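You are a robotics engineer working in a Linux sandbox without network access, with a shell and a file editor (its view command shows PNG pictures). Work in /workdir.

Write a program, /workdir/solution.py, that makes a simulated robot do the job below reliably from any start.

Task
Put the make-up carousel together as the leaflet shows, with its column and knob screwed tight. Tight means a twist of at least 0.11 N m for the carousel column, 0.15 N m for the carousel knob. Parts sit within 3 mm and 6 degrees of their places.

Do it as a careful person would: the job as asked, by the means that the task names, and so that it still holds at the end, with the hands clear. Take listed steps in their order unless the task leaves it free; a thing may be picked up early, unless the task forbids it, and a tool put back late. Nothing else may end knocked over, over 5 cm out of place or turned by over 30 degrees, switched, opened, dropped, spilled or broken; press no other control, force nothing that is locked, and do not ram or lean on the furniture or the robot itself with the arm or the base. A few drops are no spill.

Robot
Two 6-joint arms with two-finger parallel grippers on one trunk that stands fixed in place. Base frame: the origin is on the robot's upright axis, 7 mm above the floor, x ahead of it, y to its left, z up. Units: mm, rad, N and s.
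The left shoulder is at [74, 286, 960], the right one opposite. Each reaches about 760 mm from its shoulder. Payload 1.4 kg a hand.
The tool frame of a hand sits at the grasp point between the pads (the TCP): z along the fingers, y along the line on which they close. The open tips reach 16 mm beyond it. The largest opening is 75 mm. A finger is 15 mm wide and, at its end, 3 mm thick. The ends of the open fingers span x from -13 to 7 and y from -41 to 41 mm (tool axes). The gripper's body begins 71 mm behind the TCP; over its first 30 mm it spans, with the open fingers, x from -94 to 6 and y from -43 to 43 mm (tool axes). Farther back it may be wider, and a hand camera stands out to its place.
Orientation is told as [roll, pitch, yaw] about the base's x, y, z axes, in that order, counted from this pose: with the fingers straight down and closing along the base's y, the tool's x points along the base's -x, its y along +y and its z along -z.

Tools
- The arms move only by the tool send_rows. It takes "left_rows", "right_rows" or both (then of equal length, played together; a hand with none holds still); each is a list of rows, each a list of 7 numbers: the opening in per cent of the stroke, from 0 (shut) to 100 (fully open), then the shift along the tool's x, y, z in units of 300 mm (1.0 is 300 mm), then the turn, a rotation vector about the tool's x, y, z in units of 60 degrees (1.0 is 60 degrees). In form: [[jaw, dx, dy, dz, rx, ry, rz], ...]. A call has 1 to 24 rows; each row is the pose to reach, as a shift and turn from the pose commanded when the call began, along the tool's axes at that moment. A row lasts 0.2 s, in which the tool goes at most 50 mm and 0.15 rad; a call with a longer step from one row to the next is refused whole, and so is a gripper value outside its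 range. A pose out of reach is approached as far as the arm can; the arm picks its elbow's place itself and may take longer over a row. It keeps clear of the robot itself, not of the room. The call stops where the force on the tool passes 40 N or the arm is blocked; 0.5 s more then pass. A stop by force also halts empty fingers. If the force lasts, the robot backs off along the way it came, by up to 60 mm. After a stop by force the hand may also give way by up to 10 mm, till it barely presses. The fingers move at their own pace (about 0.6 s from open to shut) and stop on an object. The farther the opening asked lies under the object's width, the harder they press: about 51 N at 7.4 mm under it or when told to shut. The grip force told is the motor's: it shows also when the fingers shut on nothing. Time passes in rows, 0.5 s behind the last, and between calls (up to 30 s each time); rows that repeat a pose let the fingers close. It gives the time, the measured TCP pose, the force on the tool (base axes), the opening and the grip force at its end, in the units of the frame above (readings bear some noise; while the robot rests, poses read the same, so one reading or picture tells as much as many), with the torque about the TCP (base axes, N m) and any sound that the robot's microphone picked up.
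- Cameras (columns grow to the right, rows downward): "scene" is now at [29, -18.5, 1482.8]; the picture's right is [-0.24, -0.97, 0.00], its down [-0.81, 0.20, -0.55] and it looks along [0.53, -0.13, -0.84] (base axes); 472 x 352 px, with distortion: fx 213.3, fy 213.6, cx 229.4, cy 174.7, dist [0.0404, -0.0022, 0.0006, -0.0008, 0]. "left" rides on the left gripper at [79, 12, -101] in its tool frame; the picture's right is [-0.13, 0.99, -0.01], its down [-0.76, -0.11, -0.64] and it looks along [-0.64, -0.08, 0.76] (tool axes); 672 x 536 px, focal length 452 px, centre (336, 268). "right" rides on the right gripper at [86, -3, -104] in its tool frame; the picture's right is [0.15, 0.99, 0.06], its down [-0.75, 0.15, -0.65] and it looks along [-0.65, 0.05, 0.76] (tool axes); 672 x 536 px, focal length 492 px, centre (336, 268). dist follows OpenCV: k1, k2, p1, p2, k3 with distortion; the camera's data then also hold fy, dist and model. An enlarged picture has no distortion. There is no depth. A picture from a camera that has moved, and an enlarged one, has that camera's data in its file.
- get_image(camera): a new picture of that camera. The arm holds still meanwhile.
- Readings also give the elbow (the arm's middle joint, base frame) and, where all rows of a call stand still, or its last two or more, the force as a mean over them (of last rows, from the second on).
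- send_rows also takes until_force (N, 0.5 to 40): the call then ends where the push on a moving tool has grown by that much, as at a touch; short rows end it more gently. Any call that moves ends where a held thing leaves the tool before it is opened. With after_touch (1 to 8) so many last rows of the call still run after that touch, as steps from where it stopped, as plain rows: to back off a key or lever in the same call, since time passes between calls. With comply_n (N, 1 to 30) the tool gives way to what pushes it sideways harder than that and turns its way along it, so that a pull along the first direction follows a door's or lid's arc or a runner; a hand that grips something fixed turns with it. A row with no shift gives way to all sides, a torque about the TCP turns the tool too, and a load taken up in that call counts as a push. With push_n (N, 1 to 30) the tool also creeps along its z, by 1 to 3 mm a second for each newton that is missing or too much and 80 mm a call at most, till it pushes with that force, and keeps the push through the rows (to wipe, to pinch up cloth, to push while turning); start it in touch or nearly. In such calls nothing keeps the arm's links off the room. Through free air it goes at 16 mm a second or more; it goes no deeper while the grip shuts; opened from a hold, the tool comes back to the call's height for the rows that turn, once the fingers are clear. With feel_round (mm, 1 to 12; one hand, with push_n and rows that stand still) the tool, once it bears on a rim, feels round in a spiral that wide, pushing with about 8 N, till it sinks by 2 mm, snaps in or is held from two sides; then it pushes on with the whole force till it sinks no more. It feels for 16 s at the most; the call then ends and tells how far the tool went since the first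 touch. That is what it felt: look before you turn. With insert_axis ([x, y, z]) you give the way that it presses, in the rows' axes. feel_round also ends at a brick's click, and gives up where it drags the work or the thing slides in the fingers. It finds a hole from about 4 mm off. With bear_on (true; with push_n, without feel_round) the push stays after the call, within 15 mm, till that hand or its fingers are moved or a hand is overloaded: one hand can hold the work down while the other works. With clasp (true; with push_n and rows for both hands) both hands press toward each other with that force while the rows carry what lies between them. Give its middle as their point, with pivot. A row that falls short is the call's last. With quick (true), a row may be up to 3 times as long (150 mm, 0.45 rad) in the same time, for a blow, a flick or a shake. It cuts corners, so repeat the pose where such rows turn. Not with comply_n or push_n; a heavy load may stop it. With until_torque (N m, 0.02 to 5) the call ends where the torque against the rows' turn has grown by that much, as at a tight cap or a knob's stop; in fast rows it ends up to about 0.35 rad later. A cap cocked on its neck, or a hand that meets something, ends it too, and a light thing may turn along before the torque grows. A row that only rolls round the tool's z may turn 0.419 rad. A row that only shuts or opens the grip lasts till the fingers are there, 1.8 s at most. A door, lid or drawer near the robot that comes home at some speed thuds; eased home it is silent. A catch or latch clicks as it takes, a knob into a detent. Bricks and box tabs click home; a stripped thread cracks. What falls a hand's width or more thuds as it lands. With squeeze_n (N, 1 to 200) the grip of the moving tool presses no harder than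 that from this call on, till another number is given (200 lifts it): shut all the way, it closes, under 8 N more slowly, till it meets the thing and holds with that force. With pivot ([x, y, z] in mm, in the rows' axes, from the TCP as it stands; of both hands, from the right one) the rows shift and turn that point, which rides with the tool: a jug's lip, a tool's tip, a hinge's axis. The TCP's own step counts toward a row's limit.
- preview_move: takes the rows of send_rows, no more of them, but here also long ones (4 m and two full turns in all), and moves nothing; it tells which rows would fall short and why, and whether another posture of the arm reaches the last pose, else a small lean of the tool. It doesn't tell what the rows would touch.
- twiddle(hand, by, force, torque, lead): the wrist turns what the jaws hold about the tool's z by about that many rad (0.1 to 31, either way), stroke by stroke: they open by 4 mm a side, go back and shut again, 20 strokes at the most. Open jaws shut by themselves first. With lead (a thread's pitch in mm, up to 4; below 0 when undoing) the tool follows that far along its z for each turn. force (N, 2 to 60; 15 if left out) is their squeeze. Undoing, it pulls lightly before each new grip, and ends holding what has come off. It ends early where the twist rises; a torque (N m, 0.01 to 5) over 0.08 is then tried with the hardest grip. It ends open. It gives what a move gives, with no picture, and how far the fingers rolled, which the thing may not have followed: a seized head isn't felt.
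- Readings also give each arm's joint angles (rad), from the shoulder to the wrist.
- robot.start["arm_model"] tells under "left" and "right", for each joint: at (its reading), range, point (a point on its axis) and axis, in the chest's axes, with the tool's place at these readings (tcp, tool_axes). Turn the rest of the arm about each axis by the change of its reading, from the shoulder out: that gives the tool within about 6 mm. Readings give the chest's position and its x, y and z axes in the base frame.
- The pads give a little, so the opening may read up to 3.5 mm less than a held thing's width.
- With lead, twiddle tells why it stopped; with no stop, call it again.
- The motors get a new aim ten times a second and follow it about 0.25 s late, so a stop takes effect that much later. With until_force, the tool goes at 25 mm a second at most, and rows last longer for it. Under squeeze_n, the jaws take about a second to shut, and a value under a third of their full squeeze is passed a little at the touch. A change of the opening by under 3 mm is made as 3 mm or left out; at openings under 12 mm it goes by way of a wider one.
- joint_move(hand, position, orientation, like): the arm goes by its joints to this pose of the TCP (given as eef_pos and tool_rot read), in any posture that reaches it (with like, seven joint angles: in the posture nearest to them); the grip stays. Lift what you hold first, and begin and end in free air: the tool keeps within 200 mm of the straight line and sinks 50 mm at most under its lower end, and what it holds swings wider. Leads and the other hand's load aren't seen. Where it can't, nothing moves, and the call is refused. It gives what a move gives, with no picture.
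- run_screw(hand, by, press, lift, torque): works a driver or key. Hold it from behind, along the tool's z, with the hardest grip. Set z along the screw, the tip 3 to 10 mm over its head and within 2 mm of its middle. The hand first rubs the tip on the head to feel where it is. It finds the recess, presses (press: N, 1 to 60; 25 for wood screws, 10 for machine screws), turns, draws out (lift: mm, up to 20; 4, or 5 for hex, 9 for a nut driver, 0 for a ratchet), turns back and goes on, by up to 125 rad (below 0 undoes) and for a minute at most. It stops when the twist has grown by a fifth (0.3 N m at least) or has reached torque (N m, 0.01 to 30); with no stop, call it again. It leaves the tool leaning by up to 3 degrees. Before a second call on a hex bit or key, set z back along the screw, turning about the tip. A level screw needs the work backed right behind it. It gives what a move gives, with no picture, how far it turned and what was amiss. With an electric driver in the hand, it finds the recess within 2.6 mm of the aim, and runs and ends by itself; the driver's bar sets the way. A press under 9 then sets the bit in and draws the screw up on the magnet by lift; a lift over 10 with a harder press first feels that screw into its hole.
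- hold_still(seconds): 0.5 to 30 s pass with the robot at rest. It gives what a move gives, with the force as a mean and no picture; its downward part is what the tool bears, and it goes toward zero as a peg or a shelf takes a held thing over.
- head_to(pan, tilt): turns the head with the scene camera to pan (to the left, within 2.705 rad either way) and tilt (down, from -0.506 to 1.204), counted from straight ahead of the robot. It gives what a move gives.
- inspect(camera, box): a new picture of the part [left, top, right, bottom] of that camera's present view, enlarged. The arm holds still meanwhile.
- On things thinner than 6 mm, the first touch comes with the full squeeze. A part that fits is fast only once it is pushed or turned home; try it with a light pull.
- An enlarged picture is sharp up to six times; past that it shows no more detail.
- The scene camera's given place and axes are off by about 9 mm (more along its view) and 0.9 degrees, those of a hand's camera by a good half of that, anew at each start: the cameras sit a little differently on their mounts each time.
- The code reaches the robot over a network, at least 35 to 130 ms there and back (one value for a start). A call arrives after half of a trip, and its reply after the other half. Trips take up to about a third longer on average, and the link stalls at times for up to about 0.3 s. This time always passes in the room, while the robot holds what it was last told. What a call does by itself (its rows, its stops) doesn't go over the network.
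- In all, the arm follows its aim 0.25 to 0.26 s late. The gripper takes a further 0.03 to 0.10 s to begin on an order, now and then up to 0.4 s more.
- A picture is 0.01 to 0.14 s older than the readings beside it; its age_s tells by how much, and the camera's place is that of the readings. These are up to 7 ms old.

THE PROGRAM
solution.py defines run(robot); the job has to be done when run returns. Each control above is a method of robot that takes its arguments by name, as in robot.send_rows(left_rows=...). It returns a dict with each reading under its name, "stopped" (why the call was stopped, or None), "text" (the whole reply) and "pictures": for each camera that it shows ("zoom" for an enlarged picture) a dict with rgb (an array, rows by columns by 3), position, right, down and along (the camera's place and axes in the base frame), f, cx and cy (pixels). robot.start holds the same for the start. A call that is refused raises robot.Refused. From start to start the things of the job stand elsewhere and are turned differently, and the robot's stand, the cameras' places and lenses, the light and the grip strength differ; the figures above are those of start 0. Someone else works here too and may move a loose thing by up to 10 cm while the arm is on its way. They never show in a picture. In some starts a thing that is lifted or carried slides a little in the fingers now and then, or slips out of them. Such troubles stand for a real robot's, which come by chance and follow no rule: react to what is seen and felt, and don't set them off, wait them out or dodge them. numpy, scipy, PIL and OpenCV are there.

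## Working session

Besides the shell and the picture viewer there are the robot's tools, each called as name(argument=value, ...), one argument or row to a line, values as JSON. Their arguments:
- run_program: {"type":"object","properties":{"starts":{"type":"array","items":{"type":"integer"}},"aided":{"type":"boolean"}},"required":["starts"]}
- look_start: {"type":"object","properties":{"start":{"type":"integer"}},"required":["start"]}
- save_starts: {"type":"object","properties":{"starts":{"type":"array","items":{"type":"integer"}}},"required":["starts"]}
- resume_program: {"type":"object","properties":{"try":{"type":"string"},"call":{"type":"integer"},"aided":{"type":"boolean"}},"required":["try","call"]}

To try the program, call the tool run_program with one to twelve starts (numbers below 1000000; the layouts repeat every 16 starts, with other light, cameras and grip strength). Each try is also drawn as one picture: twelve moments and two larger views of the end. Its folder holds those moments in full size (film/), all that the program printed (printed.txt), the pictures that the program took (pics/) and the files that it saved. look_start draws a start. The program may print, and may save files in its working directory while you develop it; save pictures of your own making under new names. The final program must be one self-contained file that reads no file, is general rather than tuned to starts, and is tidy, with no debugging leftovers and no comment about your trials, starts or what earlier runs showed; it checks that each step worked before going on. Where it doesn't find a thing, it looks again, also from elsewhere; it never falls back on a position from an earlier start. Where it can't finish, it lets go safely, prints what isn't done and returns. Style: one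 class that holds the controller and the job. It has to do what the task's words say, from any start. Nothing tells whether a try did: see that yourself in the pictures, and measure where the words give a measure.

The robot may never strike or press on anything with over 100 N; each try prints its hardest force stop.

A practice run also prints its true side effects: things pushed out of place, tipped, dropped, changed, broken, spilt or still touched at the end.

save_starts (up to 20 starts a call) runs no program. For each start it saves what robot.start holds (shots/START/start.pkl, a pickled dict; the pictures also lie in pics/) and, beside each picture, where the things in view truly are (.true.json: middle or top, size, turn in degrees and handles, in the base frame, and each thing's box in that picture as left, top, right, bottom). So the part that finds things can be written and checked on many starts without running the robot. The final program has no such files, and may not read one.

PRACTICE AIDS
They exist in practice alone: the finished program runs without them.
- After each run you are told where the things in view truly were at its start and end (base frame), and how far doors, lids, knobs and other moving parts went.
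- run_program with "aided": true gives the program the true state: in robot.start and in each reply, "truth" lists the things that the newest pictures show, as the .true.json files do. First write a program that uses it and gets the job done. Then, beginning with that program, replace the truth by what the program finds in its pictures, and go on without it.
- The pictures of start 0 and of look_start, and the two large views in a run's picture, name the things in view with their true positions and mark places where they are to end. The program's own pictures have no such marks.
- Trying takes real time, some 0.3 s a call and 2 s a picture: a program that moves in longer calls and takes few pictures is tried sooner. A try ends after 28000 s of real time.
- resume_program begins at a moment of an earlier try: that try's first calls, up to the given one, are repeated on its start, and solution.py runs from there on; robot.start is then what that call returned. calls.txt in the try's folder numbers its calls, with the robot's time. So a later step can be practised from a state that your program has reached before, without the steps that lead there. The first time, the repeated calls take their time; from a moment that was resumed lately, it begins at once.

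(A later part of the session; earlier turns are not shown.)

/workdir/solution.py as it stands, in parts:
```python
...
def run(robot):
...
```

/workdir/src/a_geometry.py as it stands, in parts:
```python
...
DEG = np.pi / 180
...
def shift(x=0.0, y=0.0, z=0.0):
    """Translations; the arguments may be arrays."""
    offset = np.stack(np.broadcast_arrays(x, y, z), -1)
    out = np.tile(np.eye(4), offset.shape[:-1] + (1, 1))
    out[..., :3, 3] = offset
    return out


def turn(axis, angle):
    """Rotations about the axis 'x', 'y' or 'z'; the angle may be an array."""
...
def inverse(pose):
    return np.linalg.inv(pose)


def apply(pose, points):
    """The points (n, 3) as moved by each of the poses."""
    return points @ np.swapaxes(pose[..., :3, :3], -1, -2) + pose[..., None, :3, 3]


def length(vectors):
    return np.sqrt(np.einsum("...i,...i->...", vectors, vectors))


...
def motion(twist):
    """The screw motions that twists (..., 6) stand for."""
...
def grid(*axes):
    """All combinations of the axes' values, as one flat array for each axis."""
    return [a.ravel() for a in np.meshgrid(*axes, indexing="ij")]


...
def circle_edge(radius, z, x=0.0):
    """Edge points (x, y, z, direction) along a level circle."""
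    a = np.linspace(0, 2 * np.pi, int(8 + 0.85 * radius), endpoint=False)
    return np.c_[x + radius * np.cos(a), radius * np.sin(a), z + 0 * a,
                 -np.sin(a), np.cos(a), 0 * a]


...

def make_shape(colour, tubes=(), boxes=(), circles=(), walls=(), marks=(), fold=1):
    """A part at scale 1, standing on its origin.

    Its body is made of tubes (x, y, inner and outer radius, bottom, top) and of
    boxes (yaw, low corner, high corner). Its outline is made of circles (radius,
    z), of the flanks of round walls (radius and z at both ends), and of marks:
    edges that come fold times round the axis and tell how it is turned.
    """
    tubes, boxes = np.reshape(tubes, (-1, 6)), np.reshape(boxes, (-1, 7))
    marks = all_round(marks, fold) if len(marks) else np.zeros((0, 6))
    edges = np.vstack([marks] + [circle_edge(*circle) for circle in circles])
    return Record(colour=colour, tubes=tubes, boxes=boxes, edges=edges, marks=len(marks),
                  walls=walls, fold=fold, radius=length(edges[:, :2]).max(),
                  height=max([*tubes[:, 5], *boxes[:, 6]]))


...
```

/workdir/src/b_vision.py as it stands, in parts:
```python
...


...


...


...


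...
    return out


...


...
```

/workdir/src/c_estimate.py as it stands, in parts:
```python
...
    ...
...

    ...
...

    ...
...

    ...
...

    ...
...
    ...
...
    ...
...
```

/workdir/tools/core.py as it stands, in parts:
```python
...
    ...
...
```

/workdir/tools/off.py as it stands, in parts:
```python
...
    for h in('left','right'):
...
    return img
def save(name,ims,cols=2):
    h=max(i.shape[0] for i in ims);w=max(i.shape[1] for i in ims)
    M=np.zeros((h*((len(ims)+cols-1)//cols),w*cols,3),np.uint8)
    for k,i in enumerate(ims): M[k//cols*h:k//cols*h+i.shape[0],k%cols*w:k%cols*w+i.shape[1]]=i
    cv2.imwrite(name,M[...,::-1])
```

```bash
        "pale", tubes=[(0, 0, 0, 72, 0, 8), (0, 0, 0, 66, 8, 14), (0, 0, 0, 8, 13, 45),
                       (0, 0, 0, 5.4, 44, 48)],
        circles=[(72, 8), (66, 14), (5.4, 48)], walls=[(8, 16, 8, 44)]),
    "ring": make_shape(
        "pale", tubes=[(0, 0, 8.5, 24, 0, 11)], circles=[(24, 11), (8.5, 11)]),
    "lower tier": make_shape(
        "pink", tubes=[(0, 0, 0, 94, 0, 4), (0, 0, 91, 94, 0, 28), (0, 0, 0, 20, 0, 36),
                       (0, 0, 0, 4, 35, 48)],
        boxes=[(k * 60 * DEG, r, y, 4, r + 7.6, y + 3.25, 27)
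               for k in range(6) for r in (20, 83.5) for y in (-5, 1.75)],
        circles=[(94, 28), (91, 28), (91, 4), (20, 36)], walls=[(4, 37, 4, 46)],
        marks=rib_edges(), fold=6),
    "divider": make_shape(
        "plum", boxes=[(0, -35, -1.5, 0, 35, 1.5, 45), (0, -31, -1.5, 0, 31, 1.5, 50)],
        marks=divider_edges(), fold=2),
    "column": make_shape(
        "gold", tubes=[(0, 0, 0, 15, 0, 6), (0, 0, 0, 12.6, 1, 83), (0, 0, 0, 15, 78, 84),
                       (0, 0, 0, 3.8, 83, 108)],
        circles=[(15, 0), (15, 6), (15, 78), (15, 84), (4, 0)],
        walls=[(15, 0, 15, 6), (12.8, 7, 12.8, 77), (15, 78, 15, 84), (3.8, 85, 3.8, 107)]),
    "upper tier": make_shape(
        "pink", tubes=[(0, 0, 4.35, 74, 0, 4), (0, 0, 71, 74, 0, 20), (0, 0, 4.35, 15, 0, 10)]
        + [(*seat[:2, 3], 22, 24, 3, 13) for seat in SEATS],
        circles=[(74, 20), (71, 20), (71, 4), (15, 10), (4.35, 10)],
        marks=[circle_edge(24, 13, SEAT_OFFSET), circle_edge(20.7, 4, SEAT_OFFSET)], fold=3),
    "knob": make_shape(
        "gold", tubes=[(0, 0, 0, 12, 0, 3), (0, 0, 0, 8, 1, 41), (0, 0, 0, 13.7, 22, 37)],
        circles=[(12, 0), (13.7, 22), (13.7, 37), (4, 0)],
        walls=[(12, 2, 8, 8), (8, 8, 8, 18), (13.7, 22, 13.7, 37)]),
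    "cup": make_shape(
        "pale", tubes=[(0, 0, 17.8, 20, 0, 60), (0, 0, 0, 20, 0, 3)],
        circles=[(20, 60), (17.8, 60), (20, 0)], walls=[(20, 0, 20, 60)]),
}
COUNTS = {"divider": 6, "cup": 3}


def outline(shape, eye):
    """A part's edge points (x, y, z, direction) for an eye in its own frame."""
    edges = [shape.edges]
    bearing, distance = np.arctan2(eye[1], eye[0]), np.hypot(eye[0], eye[1])
    for r0, z0, r1, z1 in shape.walls:
        cosine = (r0 + (eye[2] - z0) * (r1 - r0) / (z1 - z0)) / distance
        if abs(cosine) < 1:
            for a in bearing + np.arccos(cosine) * np.array([1, -1]):
                edges.append(segment_edge((r0 * np.cos(a), r0 * np.sin(a), z0),
                                          (r1 * np.cos(a), r1 * np.sin(a), z1)))
    return np.vstack(edges)


def in_boxes(shape, points):
    """The points (n, 3) in the frame of each of a part's boxes: (boxes, n, 3)."""
    return points @ turn("z", shape.boxes[:, 0])[:, :3, :3]


def distance_to(shape, points):
    """Signed distance of points (n, 3) from a part, in its own frame."""
    distance = np.full(len(points), np.inf)
    for x, y, inner, outer, bottom, top in shape.tubes:
        radius = np.hypot(points[:, 0] - x, points[:, 1] - y)
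        across = np.maximum(radius - outer, inner - radius) if inner else radius - outer
        along = np.maximum(points[:, 2] - top, bottom - points[:, 2])
        distance = np.minimum(distance, np.where(
            (across > 0) & (along > 0), np.hypot(across, along), np.maximum(across, along)))
    for box, local in zip(shape.boxes, in_boxes(shape, points)):
        beyond = np.maximum(box[1:4] - local, local - box[4:])
        distance = np.minimum(distance,
                              length(np.maximum(beyond, 0)) + np.minimum(beyond.max(1), 0))
    return distance


def hidden_by_part(shape, points, eye, margin):
    """Which of the points a part, grown by margin, hides from the eye."""
    hidden = np.zeros(len(points), bool)
    rays = eye - points + 1e-9
    for x, y, inner, outer, bottom, top in shape.tubes:
        ends = (np.array([[bottom - margin], [top + margin]]) - points[:, 2]) / rays[:, 2]
        first, last = np.sort(np.clip(ends, 0, 1), axis=0)
        start, flat = points[:, :2] - (x, y), rays[:, :2]
        nearest = np.clip(-(start * flat).sum(1) / (flat * flat).sum(1), first, last)
        radii = length(start + np.array([first, last, nearest])[..., None] * flat)
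        hidden |= (last > first) & (radii[2] < outer + margin) & (radii.max(0) > inner - margin)
    if len(shape.boxes):
        start, way = in_boxes(shape, points), in_boxes(shape, rays) + 1e-9
        low = (shape.boxes[:, None, 1:4] - margin - start) / way
        high = (shape.boxes[:, None, 4:] + margin - start) / way
        first = np.maximum(np.minimum(low, high).max(2), 0)
        hidden |= (first < np.minimum(np.maximum(low, high).min(2), 1)).any(0)
    return hidden


def hidden_by_balls(balls, points, eye):
    """Which of the points lie behind one of the balls, seen from the eye."""
    rays, centres = points - eye, balls[:, :3] - eye
    along = unit(rays) @ centres.T
    missed = length(centres) ** 2 - along ** 2
    return ((missed < (balls[:, 3] * 1.1 + 1.5) ** 2) & (along > 30)
            & (along < length(rays)[:, None])).any(1)
E
cat > src/b_vision.py <<'E'


# ---------------------------------------------------------------- pictures

def camera_pose(picture):
    out = shift(*picture["position"])
    axes = np.c_[picture["right"], picture["down"], picture["along"]]
    out[:3, :3] = Rotation.from_matrix(axes).as_matrix()
    return out


def make_view(picture, arm=None):
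    """A picture without distortion; arm is the one that carries its camera."""
    image = cv2.GaussianBlur(np.asarray(picture["rgb"], np.float32), (0, 0), 0.7)
    return Record(image=image, size=np.array(image.shape[1::-1]), f=picture["f"],
                  centre=np.array([picture["cx"], picture["cy"]]) - 0.5,
                  given=camera_pose(picture), arm=arm, fields={})


def project(view, points):
    """The pixels of points that are given in the camera's frame."""
    return points[..., :2] / np.maximum(points[..., 2:], 1) * view.f + view.centre


def in_picture(view, pixels, border=3):
    return ((pixels > border) & (pixels < view.size - 1 - border)).all(-1)


def sample(image, pixels):
    """The image at pixels (rows, columns, 2); zero outside of it."""
    return cv2.remap(image, pixels.astype(np.float32), None, cv2.INTER_LINEAR)


def edge_field(view, blur):
    """For each pixel, how strong an edge it is on and which way that runs."""
    if not view.fields:
        dx, dy = (cv2.Sobel(view.image, -1, *order, scale=1 / 8) for order in ((1, 0), (0, 1)))
        xx, yy, xy = (cv2.transform(a * b, np.ones((1, 3)))
                      for a, b in ((dx, dx), (dy, dy), (dx, dy)))
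        energy = xx + yy + 1e-3
        cosine, sine = (yy - xx) / energy, -2 * xy / energy
        strength = energy / (energy + 12 + cv2.GaussianBlur(energy, (0, 0), 2) / 2)
        view.fields[0] = cv2.merge([strength * part for part in (
            cosine, sine, 2 * cosine ** 2 - 1, 2 * sine * cosine)])
    if blur not in view.fields:
        view.fields[blur] = cv2.GaussianBlur(view.fields[0], (0, 0), blur)
    return view.fields[blur]


def edge_match(view, edges, poses, blur):
    """How well the edge points lie on the picture's edges, for each of the poses."""
    count = len(edges)
    ends = np.r_[edges[:, :3], edges[:, :3] + edges[:, 3:]]
    ends = np.c_[ends, np.ones(2 * count)].T.astype(np.float32)
    lens = np.array([[view.f, 0, view.centre[0]], [0, view.f, view.centre[1]], [0, 0, 1]])
    scores = []
    for first in range(0, len(poses), 1000):
        rows = (lens @ poses[first:first + 1000, :3]).astype(np.float32)
        depth = np.maximum(rows[:, 2] @ ends, 1)
        u, v = rows[:, 0] @ ends / depth, rows[:, 1] @ ends / depth
        du, dv = u[:, count:] - u[:, :count], v[:, count:] - v[:, :count]
        square = du * du + dv * dv + 1e-9
        cosine, sine = (du * du - dv * dv) / square, 2 * du * dv / square
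        field = cv2.remap(edge_field(view, blur), u[:, :count], v[:, :count], cv2.INTER_NEAREST)
        scores.append((field[..., 0] * cosine + field[..., 1] * sine
                       + field[..., 2] * (2 * cosine * cosine - 1)
                       + field[..., 3] * (2 * sine * cosine)).mean(1))
    return np.concatenate(scores) * np.hypot(blur, 1) / 2


def thinned(rows, count):
    """At most count of the rows, spread evenly over them."""
    return rows[np.linspace(0, len(rows) - 1, min(count, len(rows))).astype(int)]


def edge_geometry(view, edges, pose):
    """Pixels and normals of edge points, and their slopes by twist and by growth."""
    points = apply(pose, edges[:, :3])
    pixels = project(view, points)
    along = unit(project(view, points + 0.1 * edges[:, 3:] @ pose[:3, :3].T) - pixels)
    normals = np.c_[along[:, 1], -along[:, 0]]
    depth = points[:, 2:]
    pull = np.c_[normals, -(normals * points[:, :2] / depth).sum(1)] * view.f / depth
    pull = pull @ pose[:3, :3]
    return pixels, normals, np.c_[pull, np.cross(edges[:, :3], pull), (pull * edges[:, :3]).sum(1)]


def nearest_edges(view, pixels, normals, reach):
    """For each half pixel along the normals, the nearest edge's offset and strength."""
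    offsets = np.arange(-reach - 1, reach + 1.01, 0.5)
    line = pixels[:, None] + normals[:, None] * offsets[:, None]
    beside = (normals[:, ::-1] * (1, -1))[:, None]
    colours = sum(sample(view.image, line + k * beside) for k in (-1, 0, 1)) / 3
    slope = length(colours[:, 2:] - colours[:, :-2]) * in_picture(view, line[:, 1:-1], 1)
    before, here, after = slope[:, :-2], slope[:, 1:-1], slope[:, 2:]
    offsets = offsets[2:-2]
    nearby = cv2.dilate(slope, np.ones((1, 11)))[:, 1:-1]
    peak = (here >= before) & (here > after) & (here > np.maximum(2.5, 0.12 * nearby))
    exact = offsets + 0.25 * (before - after) / np.minimum(before - 2 * here + after, -1e-6)
    index = np.arange(len(offsets))
    left = np.maximum.accumulate(np.where(peak, index, -999), axis=1)
    right = np.minimum.accumulate(np.where(peak, index, 999)[:, ::-1], axis=1)[:, ::-1]
    nearest = np.where(index - left < right - index, left, right).clip(0, index[-1])
    return (np.take_along_axis(np.where(peak, exact, 99), nearest, 1),
            np.take_along_axis(peak * here / (here + 3), nearest, 1))


def snap(view, edges, pose, root, starts, widths):
    """Slide an outline onto the picture's edges from each start; keep the best.

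    The outline's twist and growth are root @ u, where u has a unit normal prior.
    """
    origin = starts[0]
    change = root @ origin
    pixels, normals, slopes = edge_geometry(view, edges, displaced(pose, change))
    slopes = slopes @ root
    reach = int(min(np.abs((starts - origin) @ slopes.T).max() + 2.5 * widths[0] + 1, 20))
    offsets, strengths = nearest_edges(view, pixels, normals, reach)
    rows, u = np.arange(len(edges)), starts.copy()
    products = (slopes[:, :, None] * slopes[:, None]).reshape(len(edges), -1)
    independent = min(1.0, 60 / len(edges))
    for width in widths:
        expected = (u - origin) @ slopes.T
        column = np.round((expected + reach) * 2).astype(int).clip(0, 4 * reach)
        miss = offsets[rows, column] - expected
        weight = strengths[rows, column] / (1 + (miss / width) ** 2) ** 2
        trust = weight * independent / (0.6 * width) ** 2
        information = (trust @ products).reshape(-1, 7, 7) + np.eye(7)
        u += np.linalg.solve(information, ((trust * miss) @ slopes - u)[..., None])[..., 0]
    scores = weight.mean(1) - (u * u).sum(1) / (4 * len(edges) * independent)
    best = scores.argmax()
    return Record(u=u[best], information=information[best], score=scores[best],
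                  weights=weight[best])


def displaced(pose, change):
    """The pose after twists in its own frame, with its axes stretched by the growth."""
    out = pose @ motion(change[..., :6])
    out[..., :3, :3] *= 1 + change[..., 6, None, None]
    return out


def fit_outline(view, edges_at, pose, spread, random):
    """Find an outline in a picture, near the pose expected in the camera's frame.

    edges_at gives its visible edge points at a pose; spread is the covariance of
    its twist and growth. Gives None where too little of it is in sight.
    """
    edges = edges_at(pose)
    if len(edges) < 12:
        return None
    root = np.linalg.cholesky(spread)
    slopes = edge_geometry(view, edges, pose)[2] @ root
    squares, axes = np.linalg.eigh(slopes.T @ slopes / len(edges))

    def around(centres, pixels, count):
        """Guesses near the centres that move the outline by about so many pixels."""
        steps = random.normal(size=(count, len(centres), 7)) / np.sqrt(1 + squares / pixels ** 2)
        steps[0] = 0
        return (centres + steps @ axes.T).reshape(-1, 7)

    guesses = np.zeros((1, 7))
    if squares[-1] > 9:
        few = thinned(edges, 70)
        count = int(np.clip(40 * np.sqrt(1 + squares / 9).prod(), 200, 4000))
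        pool = around(guesses, 1e3, count) * 1.2
        for blur, keep in ((4, 24), (4, 12), (1.5, 6), (1.5, 3)):
            match = edge_match(view, few, displaced(pose, pool @ root.T), blur)
            pool = pool[np.argsort(0.004 * (pool * pool).sum(1) - match)[:200]]
            guesses = []
            while len(pool) and len(guesses) < keep:
                guesses.append(pool[0])
                pool = pool[((pool - pool[0]) @ axes) ** 2 @ squares > blur ** 2 + 4]
            guesses = np.array(guesses)
            pool = around(guesses, blur, 50)
    pixels = min(2.5, np.sqrt(squares[-1]))
    best = max((snap(view, thinned(edges, 200), pose, root, around(guess[None], 2 * pixels, 40),
                     (3, 2, 1.5, 1, 1, 0.8)) for guess in guesses), key=lambda fit: fit.score)
    if (best.u @ axes) ** 2 @ squares > 4:
        edges = edges_at(pose @ motion((root @ best.u)[:6]))
        if len(edges) < 12:
            return None
    best = snap(view, edges, pose, root, around(best.u[None], pixels / 2, 16), (1.5, 1, 0.8, 0.8))
    best = snap(view, edges, pose, root, best.u[None], (0.8, 0.8, 0.8))
    best.root, best.edges = root, edges
    best.pose = displaced(pose, root @ best.u)
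    return best


def tints(colours):
    """Brightness, redness and blueness of colours, on log scales."""
    logs = np.log(colours + 4)
    return np.stack([logs[..., 1], logs[..., 0] - logs[..., 1], logs[..., 2] - logs[..., 1]], -1)


def has_colour(colour, tint):
    """Which tints, counted from the table's, can belong to a part of that colour."""
    bright, red, blue = np.moveaxis(tint, -1, 0)
    if colour == "pink":
        return (red > 0.11) & (blue > 0) & (bright > -1)
    if colour == "plum":
        return (red > 0.15) & (red + blue > 0.15) & (blue > -0.3) & (bright < -0.4)
    if colour == "gold":
        return (blue < -0.25) & (red + blue < -0.05)
    return (red < 0.1) & (blue > -0.15) & (bright > -1)
E
cat > src/c_estimate.py <<'E'


# ---------------------------------------------------------------- the job

TABLE, SCALE, HEAD = 0, 1, slice(2, 8)
NUDGED = (4, 4, 0.3, 0.005, 0.005, 0.1)
SLIPPED = (4, 0.3, 4, 0.03, 0.15, 0.03)


class CarouselJob:
    """The estimate of the world, the control of both arms and the job's steps."""

    def __init__(self, robot):
        self.robot = robot
        self.random = np.random.default_rng(0)
        self.state = np.array([738.0, 1.0, 0, 0, 0, 0, 0, 0])
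        self.covariance = np.diag([10, 0.05, 5, 5, 8, 0.01, 0.01, 0.01]) ** 2
        self.arms = [self.make_arm("left", 1), self.make_arm("right", -1)]
        self.parts = [Record(kind=kind, shape=shape, pose=None, parent=None, arm=None,
                             fitted=False, slot=self.add_states(np.zeros(6)))
                      for kind, shape in SHAPES.items() for _ in range(COUNTS.get(kind, 1))]
        self.foot, self.ring, self.lower, self.column, self.upper, self.knob = (
            part for part in self.parts if part.kind not in COUNTS)
        self.table_room = None
        self.note(robot.start)

    # ------------------------------------------------------------ the estimate

    @property
    def scale(self):
        return self.state[SCALE]

    def add_states(self, spreads):
        first = len(self.state)
        self.state = np.pad(self.state, (0, len(spreads)))
        self.covariance = np.pad(self.covariance, (0, len(spreads)))
        self.covariance[first:, first:] = np.diag(spreads) ** 2
        return slice(first, len(self.state))

    def make_arm(self, name, side):
        base, read = shift(60, side * 300, 960), read_pose(self.robot.start, name)
        return Record(name=name, side=side, base=base, read=read, aim=read,
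                      joints=joints_for(base, read), directions=np.zeros(6),
                      opening=STROKE, jaw=STROKE,
                      mount=inverse(read) @ camera_pose(self.robot.start["pictures"][name]),
                      mount_slot=self.add_states([3.3, 3.3, 4.5, 0.006, 0.006, 0.006]),
                      error_slot=self.add_states(np.ones(JOINT_ERRORS.size + len(BUILD_ERRORS))),
                      drift_slot=self.add_states(DRIFT))

    def note(self, reply):
        """Take in the readings that a call gave."""
        self.reply = reply
        for arm in self.arms:
            arm.opening = reply[arm.name + "_grip_width"]
            self.note_pose(arm, read_pose(reply, arm.name))

    def note_pose(self, arm, read):
        joints = joints_for(arm.base, read)
        change = joints - arm.joints
        arm.read, arm.joints = read, joints
        arm.directions = np.clip(arm.directions + change / 0.003, -1, 1)
        arm.frames = joint_frames(arm.base, joints)
        arm.twists = error_twists(arm.frames, joints, arm.directions)
        # What the error model leaves over is new at every posture.
        kept, slot = np.exp(-length(change) / 0.5), arm.drift_slot
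        self.state[slot] *= kept
        self.covariance[slot] *= kept
        self.covariance[:, slot] *= kept
        self.covariance[slot, slot] += np.diag(DRIFT) ** 2 * (1 - kept ** 2)

    def floor(self):
        """The base frame in the world, and the slopes of its twist by the state."""
        slopes = np.zeros((6, len(self.state)))
        slopes[2, TABLE] = -1
        return shift(z=-self.state[TABLE]), slopes

    def corrected(self, pose, slopes, slot):
        """A pose and its slopes, after the twist that the state holds in a slot."""
        pose = pose @ motion(self.state[slot])
        slopes[:, slot] += adjoint(pose)
        return pose, slopes

    def locate_hand(self, arm):
        error, slopes = self.floor()
        for twists, step in zip(arm.twists, motion(arm.twists @ self.state[arm.error_slot])):
            slopes[:, arm.error_slot] += adjoint(error) @ twists
            error = error @ step
        return self.corrected(error @ arm.read, slopes, arm.drift_slot)

    def locate_camera(self, view):
        if view.arm:
            hand, slopes = self.locate_hand(view.arm)
            return self.corrected(hand @ view.arm.mount, slopes, view.arm.mount_slot)
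        floor, slopes = self.floor()
        return self.corrected(floor @ view.given, slopes, HEAD)

    def locate_carrier(self, part):
        if part.arm:
            return self.locate_hand(part.arm)
        if part.parent:
            return self.locate(part.parent)
        return np.eye(4), np.zeros((6, len(self.state)))

    def locate(self, part):
        carrier, slopes = self.locate_carrier(part)
        return self.corrected(carrier @ part.pose, slopes, part.slot)

    def where(self, part):
        return self.locate(part)[0]

    def hand(self, arm):
        return self.locate_hand(arm)[0]

    def loosen(self, part, spreads, frame=None):
        """Allow for a motion of the part, given in a frame (level axes if none)."""
        pose = self.where(part)
        frame = shift(*self.middle(part)) if frame is None else frame
        root = adjoint(inverse(pose) @ frame) * spreads
        self.covariance[part.slot, part.slot] += root @ root.T

    def middle(self, part):
        return self.where(part)[:3] @ (0, 0, part.shape.height * self.scale / 2, 1)

    def put(self, part, pose, spreads, parent=None, arm=None, frame=None, kept=(0,) * 6):
        """Set a part's pose in the world and what carries it from now on.

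        What is known of the twist components that are marked in kept is carried
        over. These and the new spreads are in the frame (level axes if none).
        """
        slopes = self.locate(part)[1] if any(kept) else 0
        part.parent, part.arm = parent, arm
        carrier, carrier_slopes = self.locate_carrier(part)
        part.pose = inverse(carrier) @ pose
        frame = shift(*self.middle(part)) if frame is None else frame
        rows = ((adjoint(inverse(pose) @ frame) * kept) @ adjoint(inverse(frame))
                @ (slopes - carrier_slopes))
        self.covariance[part.slot] = rows @ self.covariance
        self.covariance[:, part.slot] = self.covariance @ rows.T
        self.loosen(part, spreads, frame)

    def update(self, slopes, fit):
        """Take a fitted outline into the estimate."""
        gain = np.linalg.solve(fit.root, slopes @ self.covariance).T
        self.state += gain @ fit.u
        self.covariance -= gain @ (np.eye(7) - np.linalg.inv(fit.information)) @ gain.T
        self.covariance = (self.covariance + self.covariance.T) / 2
        for part in self.known():
            part.pose = part.pose @ motion(self.state[part.slot])
            self.state[part.slot] = 0

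    def known(self):
        return [part for part in self.parts if part.pose is not None]

    def robot_balls(self, arm):
        """Balls that fill an arm and its hand, in the world."""
        return np.r_[move_balls(self.hand(arm), hand_balls(arm.opening, arm.mount[:3, 3])),
                     move_balls(self.floor()[0], arm_balls(arm.frames))]

    # ------------------------------------------------------------ seeing

    def view_from(self, picture, arm=None):
        """A view, with what stands in the way of sight at this moment."""
        view = make_view(picture, arm)
        if arm:
            self.note_pose(arm, view.given @ inverse(arm.mount))
        view.balls = move_balls(inverse(self.locate_camera(view)[0]),
                                np.vstack([self.robot_balls(each) for each in self.arms]))
        return view

    def hand_view(self, arm):
        return self.view_from(self.robot.get_image(camera=arm.name)["pictures"][arm.name], arm)

    def in_sight(self, view, part, pose, seen, points):
        """Which points of a part can be seen; pose is in the world, seen in the camera."""
        local = apply(seen, points)
        shown = in_picture(view, project(view, local)) & (local[:, 2] > 40)
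        if not shown.any():
            return shown
        eye = inverse(seen)[:3, 3]
        shown &= ~hidden_by_part(part.shape, points / self.scale, eye / self.scale, -0.4)
        shown &= ~hidden_by_balls(view.balls, local, np.zeros(3))
        line = unit(local.mean(0))
        size = length(local - local.mean(0)).max()
        for other in self.known():
            if other is part:
                continue
            frame = inverse(pose) @ self.where(other)
            middle = (seen @ frame)[:3] @ (0, 0, other.shape.height / 2, 1)
            reach = size + 1.1 * np.hypot(other.shape.radius, other.shape.height / 2)
            if length(middle - line * (middle @ line)) < reach:
                both = apply(inverse(frame), np.r_[points, [eye]]) / self.scale
                shown &= ~hidden_by_part(other.shape, both[:-1], both[-1], 0)
        return shown

    def visible_edges(self, view, part, pose, seen):
        edges = outline(part.shape, inverse(seen)[:3, 3] / self.scale) * self.scale
        return edges[self.in_sight(view, part, pose, seen, edges[:, :3])]

    def fit(self, view, part):
        """Fit a part's outline near where it is expected; None if it isn't in sight."""
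        camera, camera_slopes = self.locate_camera(view)
        pose, slopes = self.locate(part)
        slopes = np.r_[adjoint(inverse(pose)) @ (slopes - camera_slopes),
                       np.eye(1, len(self.state), SCALE) / self.scale]
        blur = 0.1 * np.r_[1, 1, 1, np.full(4, 1 / part.shape.radius)]
        fit = fit_outline(view, lambda seen: self.visible_edges(view, part, pose, seen),
                          inverse(camera) @ pose,
                          slopes @ self.covariance @ slopes.T + np.diag(blur ** 2), self.random)
        if fit:
            fit.slopes = slopes
        return fit

    def observe(self, view, part, moved=None, frame=None):
        """Look for a part where it is expected, then as far off as it may have moved.

        True if it is there, False if it isn't, None if the view can't tell.
        """
        fit = self.fit(view, part)
        if not fit or len(fit.edges) < min(50, len(part.shape.edges) / 3):
            return None
        if moved and fit.score < 0.6:
            before = self.covariance.copy()
            self.loosen(part, moved, frame)
            second = self.fit(view, part)
            if second and second.score > max(fit.score + 0.08, GOOD_FIT):
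                fit = second
            else:
                self.covariance = before
        if fit.score > GOOD_FIT:
            self.update(fit.slopes, fit)
        return bool(fit.score > GOOD_FIT)

    def observe_fingers(self, view):
        """Learn how a hand's camera sits from the outline of its own fingers."""
        arm = view.arm
        mount = arm.mount @ motion(self.state[arm.mount_slot])
        edges = []
        for side in (1, -1):
            pad_shows = side * mount[1, 3] < arm.opening / 2 - 8
            for corners in [FINGER_OUTSIDE] + [FINGER_BACK] * int(pad_shows):
                corners = (corners + (0, arm.opening / 2, 0)) * (1, side, 1)
                edges += [segment_edge(a, b, 2) for a, b in zip(corners, corners[1:])]
        edges = np.vstack(edges)
        slopes = np.zeros((7, len(self.state)))
        slopes[:6, arm.mount_slot] = -adjoint(mount)
        blur = np.array([0.2, 0.1, 0.2, 0.005, 0.005, 0.005, 0.004])
        fit = fit_outline(
            view, lambda seen: edges[in_picture(view, project(view, apply(seen, edges[:, :3])), 45)],
            inverse(mount), slopes @ self.covariance @ slopes.T + np.diag(blur ** 2), self.random)
        if fit and fit.score > GOOD_FIT:
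            self.update(slopes, fit)
        return bool(fit and fit.score > GOOD_FIT)
E
python - <<'E'
s=open('/workdir/src/a_geometry.py').read()
s=s.replace('''def joint_frames(base''','''def read_pose(reply, name):
    """An arm's tool pose in the base frame, as its motors tell it."""
    out = shift(*reply[name + "_eef_pos"])
    out[:3, :3] = Rotation.from_euler("xyz", reply[name + "_tool_rot"]).as_matrix()
    return out @ TOOL_DOWN


def joint_frames(base''',1)
s=s.replace('''(5, 4, 0.003)]
''','''(5, 4, 0.003)]
# Spread of the tool's twist that these errors leave unexplained.
DRIFT = np.array([0.5, 0.5, 0.5, 0.003, 0.003, 0.003])
''',1)
open('/workdir/src/a_geometry.py','w').write(s)
s=open('/workdir/src/c_estimate.py').read()
s=s.replace("NUDGED =","GOOD_FIT = 0.36\nNUDGED =",1)
open('/workdir/src/c_estimate.py','w').write(s)
E
cat > build.sh <<'E'
#!/bin/sh
cd /workdir && cat src/[a-z]_*.py > tools/core.py && python -m py_compile tools/core.py
E
chmod +x build.sh && ./build.sh
cat > tools/off.py <<'E'
"""offline helpers on recorded data"""
import os; os.environ['OMP_NUM_THREADS']=os.environ['OPENBLAS_NUM_THREADS']='1'
import sys,pickle,time; sys.path.insert(0,'/workdir/tools')
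from core import *
import core
cv2.setNumThreads(1)
np.set_printoptions(precision=2,suppress=True,linewidth=170)
NAMES={'carousel foot':'foot','ball ring':'ring','lower carousel tier':'lower tier','carousel divider':'divider','upper carousel tier':'upper tier','brush cup':'cup','carousel column':'column','carousel knob':'knob'}
def load(run):
    D=pickle.load(open(f'/workdir/runs/{run}/rec.pkl','rb'))['rec']
    start={'pictures':{}}
    for h in('left','right'):
        r=[x for x in D if x['tag'][0]==h][0]; start['pictures'][h]=r['pic']; start.update({k:v for k,v in r['read'].items() if k.startswith(h)})
    return D,Record(start=start)
def overlay(job,view,parts=None,sc=1.5,col=(0,255,0)):
    img=cv2.resize(view.image.clip(0,255).astype(np.uint8),None,fx=sc,fy=sc,interpolation=cv2.INTER_CUBIC)
    C=inverse(job.locate_camera(view)[0])
    for p in parts or job.known():
        T=job.where(p); e=job.visible_edges(view,p,T,C@T)
        for q in project(view,apply(C@T,e[:,:3])): cv2.circle(img,tuple(np.round((q+.5)*sc*8-4).astype(int)),7,col,-1,cv2.LINE_AA,3)
    return img
def save(name,ims,cols=2):
    h=max(i.shape[0] for i in ims);w=max(i.shape[1] for i in ims)
    M=np.zeros((h*((len(ims)+cols-1)//cols),w*cols,3),np.uint8)
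    for k,i in enumerate(ims): M[k//cols*h:k//cols*h+i.shape[0],k%cols*w:k%cols*w+i.shape[1]]=i
    cv2.imwrite(name,M[...,::-1])
E
```

```text
(no output)
```

```bash
cd /workdir && cat > tools/ed.py <<'E'
"""tiny edit helper: sub(file, old, new)"""
import glob
def sub(old,new,count=1):
    hits=[f for f in glob.glob('/workdir/src/[a-z]_*.py') if old in open(f).read()]
    assert len(hits)==1,(len(hits),old[:80])
    s=open(hits[0]).read(); assert count==0 or s.count(old)==count,(s.count(old),old[:80])
    open(hits[0],'w').write(s.replace(old,new))
def redef(name,new):
    """replace a whole function/method by name"""
    import re
    for f in glob.glob('/workdir/src/[a-z]_*.py'):
        L=open(f).read().split('\n')
        for i,l in enumerate(L):
            m=re.match(r'( *)def '+name+r'\(',l)
            if m and len(m.group(1))<=4:
                ind=len(m.group(1)); j=i+1
                while j<len(L) and (not L[j].strip() or len(L[j])-len(L[j].lstrip())>ind): j+=1
                if new.strip():
                    while not L[j-1].strip(): j-=1
                L[i:j]=new.strip('\n').split('\n') if new.strip() else []
                open(f,'w').write('\n'.join(L)); return
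    raise KeyError(name)
E
cat > /tmp/e.py <<'E'
import sys; sys.path.insert(0,'/workdir/tools')
from ed import *
sub('''    best.root, best.edges = root, edges
    best.pose = displaced(pose, root @ best.u)
    return best
''','''    unroot = np.linalg.inv(root)
    return Record(score=best.score, weights=best.weights, edges=edges,
                  pose=displaced(pose, root @ best.u), pull=unroot.T @ best.information @ best.u,
                  information=unroot.T @ (best.information - np.eye(7)) @ unroot)
''')
redef('update','''
    def spread(self, slopes, blur):
        return slopes @ self.covariance @ slopes.T + np.diag(blur ** 2)

    def update(self, fit):
        """Take a fitted outline into the estimate."""
        cross = self.covariance @ fit.slopes.T
        gain = cross @ np.linalg.inv(np.eye(7) + fit.information @ self.spread(fit.slopes, fit.blur))
        self.state += gain @ fit.pull
        self.covariance -= gain @ fit.information @ cross.T
        self.covariance = (self.covariance + self.covariance.T) / 2
        for part in self.known():
            part.pose = part.pose @ motion(self.state[part.slot])
            self.state[part.slot] = 0
''')
sub('''                          inverse(camera) @ pose,
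                          slopes @ self.covariance @ slopes.T + np.diag(blur ** 2), self.random)
        if fit:
            fit.slopes = slopes
''','''                          inverse(camera) @ pose, self.spread(slopes, blur), self.random)
        if fit:
            fit.slopes, fit.blur = slopes, blur
''')
sub("self.update(fit.slopes, fit)","self.update(fit)")
sub('''            inverse(mount), slopes @ self.covariance @ slopes.T + np.diag(blur ** 2), self.random)
        if fit and fit.score > GOOD_FIT:
            self.update(slopes, fit)
        return bool(fit and fit.score > GOOD_FIT)
''','''            inverse(mount), self.spread(slopes, blur), self.random)
        if not fit or fit.score < GOOD_FIT:
            return False
        fit.slopes, fit.blur = slopes, blur
        self.update(fit)
        return True

    def enlarged(self, bearing, focal):
        """An enlarged picture of the head camera, round a bearing (right, down)."""
        lens = self.robot.start["pictures"]["scene"]
        size = np.array(lens["rgb"].shape[1::-1])
        square = np.dot(bearing, bearing)
        k1, k2 = lens.get("dist", (0, 0))[:2]
        middle = (lens["cx"], lens["cy"]) + (1 + k1 * square + k2 * square ** 2) * lens["f"] * bearing
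        half = size / 2 * lens["f"] / focal
        middle = np.clip(middle, half, size - half)
        box = np.r_[middle - half, middle + half].round(2).tolist()
        return self.robot.inspect(camera="scene", box=box)["pictures"]["zoom"]

    def head_view(self, point):
        """A close view of a point from the head."""
        local = inverse(self.locate_camera(self.overview)[0])[:3] @ np.r_[point, 1]
        return self.view_from(self.enlarged(local[:2] / local[2], 1300))

    def table_view(self):
        """A sharp view of the whole table, pieced together from enlarged pictures."""
        focal, size = 850, np.array([1340, 670])
        whole = np.zeros((*size[::-1], 3), np.uint8)
        for bearing in itertools.product((-0.52, 0.52, 0), (-0.1925, 0.1925)):
            tile = self.enlarged(np.array(bearing), focal)
            ratio = focal / tile["f"]
            offset = size / 2 - 0.5 - ratio * (np.array([tile["cx"], tile["cy"]]) - 0.5)
            cv2.warpAffine(np.asarray(tile["rgb"], np.uint8), np.c_[np.eye(2) * ratio, offset],
                           size.tolist(), whole, borderMode=cv2.BORDER_TRANSPARENT)
        return self.view_from(dict(tile, rgb=whole, f=focal, cx=size[0] / 2, cy=size[1] / 2))

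    # ------------------------------------------------------------ finding

    def view_tints(self, view):
        """The tints of a view's pixels, counted from the table's."""
        x, y = grid(np.arange(420, 740, 10), np.arange(-500, 200, 10))
        pixels = project(view, apply(inverse(self.locate_camera(view)[0]), np.c_[x, y, 0 * x]))
        pixels = np.r_[pixels[in_picture(view, pixels)], [view.size / 3]]
        tint = tints(view.image)
        return tint - np.median(sample(tint, pixels[None])[0], axis=0)

    def rest_poses(self, part, usual=True):
        """The usual, or else the unusual, ways for a part to rest on the table."""
        shape, yaws = part.shape, turn("z", np.arange(36) * 10 * DEG)
        centred = shift(z=-shape.height * self.scale / 2)
        standing = np.eye(4)[None]
        lying = yaws @ shift(z=shape.radius * self.scale) @ turn("y", 90 * DEG) @ centred
        if part.kind == "divider":
            return (turn("z", np.arange(36) * 5 * DEG) @ shift(z=8 * self.scale) if usual
                    else yaws[:18] @ shift(z=1.5 * self.scale) @ turn("x", 90 * DEG) @ centred)
        if shape.colour == "gold":
            return lying if usual else standing
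        return lying if part.kind == "cup" and not usual else standing

    def likely_poses(self, view, part, rests, coloured, count):
        """The places on the table where a part's colour and outline match best."""
        camera = inverse(self.locate_camera(view)[0])
        density = cv2.blur(coloured, (25, 25))
        dx, dy = grid(*[np.arange(-51, 52, 3.0)] * 2)
        height = (rests[0] @ (0, 0, part.shape.height / 2, 1))[2]
        poses, scores = [np.zeros((0, 4, 4))], [[]]
        for x, y in zip(*grid(np.arange(290, 900, 105), np.arange(-680, 640, 105))):
            pixels = project(view, apply(camera, np.c_[x + dx, y + dy, height + 0 * dx]))
            near = sample(density, pixels[None])[0] > 0.15
            for rest in rests if near.any() else ():
                eye = inverse(camera @ shift(x, y) @ rest)[:3, 3] / self.scale
                edges = outline(part.shape, eye)[part.shape.marks * (part.shape.fold > 2):]
                edges = thinned(edges[~hidden_by_part(part.shape, edges[:, :3], eye, -0.4)], 48)
                trial = shift(x + dx[near], y + dy[near]) @ rest
                match = edge_match(view, edges * self.scale, camera @ trial, 1.5)
                best = np.argsort(-match)[:40]
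                poses.append(trial[best])
                scores.append(match[best])
        poses = np.vstack(poses)[np.argsort(-np.concatenate(scores))]
        chosen = []
        while len(poses) and len(chosen) < count:
            chosen.append(poses[0])
            poses = poses[length(poses[:, :3, 3] - poses[0, :3, 3]) > 11]
        return chosen

    def looks_right(self, view, part, fit, tint):
        """Whether a fitted part has its colour and the table's all round it."""
        pose, shape = self.where(part), part.shape
        inside = shape.inside * self.scale
        around = apply(inverse(pose) @ shift(*self.middle(part)[:2]),
                       circle_edge(max(shape.radius, shape.height / 2) + 22, 0)[:, :3])
        inside, around = (project(view, apply(fit.pose, points))[
            self.in_sight(view, part, pose, fit.pose, points, points is around)]
            for points in (inside, around))
        if len(inside) < len(shape.inside) / 5 or not len(around):
            return False
        return (has_colour(shape.colour, sample(tint, inside[None])).mean() > 0.25
                and has_colour("table", sample(tint, around[None])).mean() > 0.3)

    def overlaps(self, part):
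        """Whether a part, where it is thought to be, would run into another."""
        points = apply(self.where(part), part.shape.inside * self.scale)
        return any(self.distance(other, points).min() < (6 if part.kind == "divider" else -0.5)
                   for other in self.known() if other is not part)

    def distance(self, part, points):
        """Signed distance of points in the world from a part."""
        local = apply(inverse(self.where(part)), points) / self.scale
        return distance_to(part.shape, local) * self.scale

    def find(self, view, parts, usual=True):
        """Search a view of the table for lost parts of one kind."""
        tint = self.view_tints(view)
        coloured = has_colour(parts[0].shape.colour, tint).astype(np.float32)
        lean = 0.03 if parts[0].kind in ("divider", "knob", "column") else 0.001

        def attempt(part, pose):
            self.put(part, pose, (3, 3, 20 * lean, lean, lean, 4 * lean))
            fit = None if self.overlaps(part) else self.fit(view, part)
            good = fit and fit.score > GOOD_FIT and self.looks_right(view, part, fit, tint)
            part.pose = None
            return fit if good else None

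        poses = self.likely_poses(view, parts[0], self.rest_poses(parts[0], usual), coloured,
                                  5 + 3 * COUNTS.get(parts[0].kind, 1))
        fits = [(attempt(parts[0], pose), pose) for pose in poses]
        fits = sorted((pair for pair in fits if pair[0]),
                      key=lambda pair: (0.25 - pair[0].score) * np.sqrt(len(pair[0].edges)))
        lost = list(parts)
        for _, pose in fits:
            fit = lost and attempt(lost[0], pose)
            if fit:
                part = lost.pop(0)
                self.put(part, pose, (200, 200, 20 * lean, lean, lean, 20 * lean))
                self.update(fit)
                if part.shape.fold > 2:
                    self.observe_turn(view, part)

    def observe_turn(self, view, part):
        """Find how a tier is turned, from scratch, by its ribs or seats."""
        pose, shape = self.where(part), part.shape
        seen = inverse(self.locate_camera(view)[0]) @ pose
        fine = turn("z", np.arange(-5, 5, 0.5) * DEG)
        turns, scores = [], []
        for coarse in turn("z", (np.arange(0, 360 / shape.fold, 10) + 5 - 180 / shape.fold) * DEG):
            marks = shape.edges[:shape.marks] * self.scale
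            marks = marks[self.in_sight(view, part, pose @ coarse, seen @ coarse, marks[:, :3])]
            if len(marks) > 12:
                turns += list(coarse @ fine)
                scores += list(edge_match(view, marks, seen @ coarse @ fine, 0.7))
        if turns:
            self.put(part, pose @ turns[np.argmax(scores)], (0.5, 0.5, 0, 0, 0, 0.02),
                     part.parent, part.arm, pose, kept=(1, 1, 1, 1, 1, 0))
        return self.observe(view, part)
''')
sub('''    def in_sight(self, view, part, pose, seen, points):''','''    def in_sight(self, view, part, pose, seen, points, solid=True):''')
sub('''        shown &= ~hidden_by_part(part.shape, points / self.scale, eye / self.scale, -0.4)
''','''        if solid:
            shown &= ~hidden_by_part(part.shape, points / self.scale, eye / self.scale, -0.4)
''')
sub('''    return Record(colour=colour, tubes=tubes, boxes=boxes, edges=edges, marks=len(marks),
                  walls=walls, fold=fold, radius=length(edges[:, :2]).max(),
                  height=max([*tubes[:, 5], *boxes[:, 6]]))
''','''    radius, height = length(edges[:, :2]).max(), max([*tubes[:, 5], *boxes[:, 6]])
    shape = Record(colour=colour, tubes=tubes, boxes=boxes, edges=edges, marks=len(marks),
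                   walls=walls, fold=fold, radius=radius, height=height)
    points = np.random.default_rng(0).uniform((-radius, -radius, 0), (radius, radius, height),
                                              (4000, 3))
    shape.inside = points[distance_to(shape, points) < -0.5][:60]
    return shape
''')
sub('''    return (red < 0.1) & (blue''','''    if colour == "table":
        return (abs(red + bright / 10) < 0.07) & (abs(blue) < 0.11) & (abs(bright + 0.35) < 0.55)
    return (red < 0.15) & (blue''')
# shapes need distance_to: move the helpers above the tables
f='/workdir/src/a_geometry.py'; s=open(f).read()
i=s.index('def outline(shape'); tail=s[i:]; s=s[:i].rstrip('\n')+'\n'
j=s.index('def make_shape'); s=s[:j]+tail+'\n\n'+s[j:]
open(f,'w').write(s)
E
python /tmp/e.py && ./build.sh && cat >> tools/off.py <<'E'
def surveyed(run):
    D,robot=load(run); job=CarouselJob(robot)
    tiles=[x for x in D if x['tag']==('zoom','tile')]; job.note(tiles[0]['read'])
    it=iter([tiles[k] for k in (0,1,4,5,2,3)]); job.enlarged=lambda *a: next(it)['pic']
    v=job.overview=job.table_view()
    for kind in ('lower tier','upper tier','foot','cup','divider','column','knob','ring'):
        job.find(v,[p for p in job.parts if p.kind==kind])
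    return D,job,v
def errors(job,truth):
    out=[]
    for p in job.parts:
        if p.pose is None: out.append([np.nan]*3); continue
        m=job.middle(p)+[0,0,job.state[0]]
        c=np.array([t['centre'] for t in truth if NAMES.get(t['name'])==p.kind]+[[0,0,0]]); out.append(m-c[length(c-m).argmin()])
    return np.array(out)
RUNS=[f'007_start{s}' for s in (1,2,3,4,6,7,8,9,10,11,12,14)]
E
cat > tools/t1.py <<'E'
from off import *
from multiprocessing import Pool
def f(run):
    t=time.time(); D,job,v=surveyed(run); t=time.time()-t
    E=errors(job,D[0]['truth']); m=np.nanmedian(E,0)
    s=f"{run[9:]} {t:.1f}s s={job.scale:.3f}/{D[0]['truth'][0]['size'][0]/144:.3f} "+' '.join(f"{p.kind[:3]}:"+('--' if p.pose is None else f"{job.fit(v,p).score*100:.0f}/{length(e-m):.0f}") for p,e in zip(job.parts,E))
    save(f'/workdir/tmp/s{run[9:]}.png',[overlay(job,v,sc=1.4)],1)
    return s
if __name__=='__main__':
    for s in Pool(2).map(f,RUNS): print(s)
E
python tools/t1.py
```

```text
1 3.4s s=1.065/1.069 foo:78/4 rin:62/0 low:66/8 div:75/3 div:70/8 div:67/9 div:69/26 div:58/7 div:81/9 col:79/3 upp:71/7 kno:57/9 cup:92/3 cup:69/7 cup:71/3
2 3.2s s=0.977/0.958 foo:74/2 rin:61/10 low:64/5 div:76/6 div:68/5 div:-- div:-- div:-- div:-- col:65/6 upp:76/6 kno:-- cup:71/7 cup:68/2 cup:66/6
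3 2.8s s=0.992/0.972 foo:71/2 rin:58/8 low:58/8 div:77/20 div:70/9 div:72/20 div:70/8 div:65/10 div:65/12 col:61/5 upp:68/10 kno:65/4 cup:71/4 cup:70/9 cup:69/10
4 3.2s s=0.966/0.972 foo:68/3 rin:69/4 low:63/7 div:76/1 div:77/2 div:74/2 div:68/2 div:66/2 div:64/1 col:67/2 upp:71/4 kno:-- cup:79/5 cup:80/8 cup:78/10
6 3.0s s=1.062/1.083 foo:65/3 rin:57/6 low:64/8 div:73/3 div:75/5 div:70/3 div:69/4 div:72/5 div:65/1 col:71/1 upp:74/5 kno:64/6 cup:79/7 cup:77/9 cup:76/10
7 3.3s s=1.036/1.042 foo:74/3 rin:67/2 low:64/6 div:70/5 div:66/4 div:64/4 div:71/25 div:66/5 div:67/10 col:68/2 upp:74/4 kno:66/7 cup:76/7 cup:74/7 cup:74/5
8 3.4s s=1.024/1.021 foo:72/1 rin:59/2 low:63/3 div:82/1 div:74/0 div:67/2 div:65/2 div:65/2 div:77/2 col:71/1 upp:74/1 kno:63/1 cup:77/2 cup:75/3 cup:67/1
9 2.8s s=1.024/1.028 foo:69/1 rin:76/2 low:60/4 div:71/3 div:68/3 div:66/2 div:65/5 div:66/3 div:71/3 col:67/0 upp:69/3 kno:65/1 cup:72/3 cup:71/4 cup:70/3
10 3.7s s=0.971/0.965 foo:70/1 rin:86/0 low:63/0 div:80/24 div:68/4 div:67/27 div:71/2 div:61/3 div:41/618 col:69/2 upp:72/3 kno:69/1 cup:75/0 cup:74/1 cup:70/2
11 3.5s s=1.054/1.042 foo:71/2 rin:64/2 low:62/7 div:68/4 div:57/3 div:62/3 div:76/3 div:63/3 div:-- col:68/5 upp:71/3 kno:64/2 cup:69/8 cup:60/4 cup:59/4
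12 3.7s s=1.000/0.986 foo:74/1 rin:60/2 low:60/4 div:72/4 div:75/3 div:69/3 div:68/3 div:64/4 div:61/3 col:64/4 upp:72/3 kno:62/2 cup:75/4 cup:75/5 cup:69/5
14 3.4s s=0.929/0.938 foo:66/1 rin:63/0 low:57/3 div:64/1 div:63/30 div:63/2 div:68/2 div:63/1 div:58/2 col:62/2 upp:66/1 kno:62/3 cup:70/3 cup:69/4 cup:70/2
```

```bash
cd /workdir && python - <<'E'
import cv2,numpy as np
ims=[]
for s,(x,y) in ((2,(1280,430)),(3,(1150,560)),(10,(1130,320)),(11,(1130,330)),(1,(1380,440)),(14,(1000,330))):
    ims.append(cv2.imread(f'tmp/s{s}.png')[y:y+330,x:x+490])
cv2.imwrite('tmp/a.png',np.vstack([np.hstack(ims[:3]),np.hstack(ims[3:])]))
E
```

```text
(no output)
```

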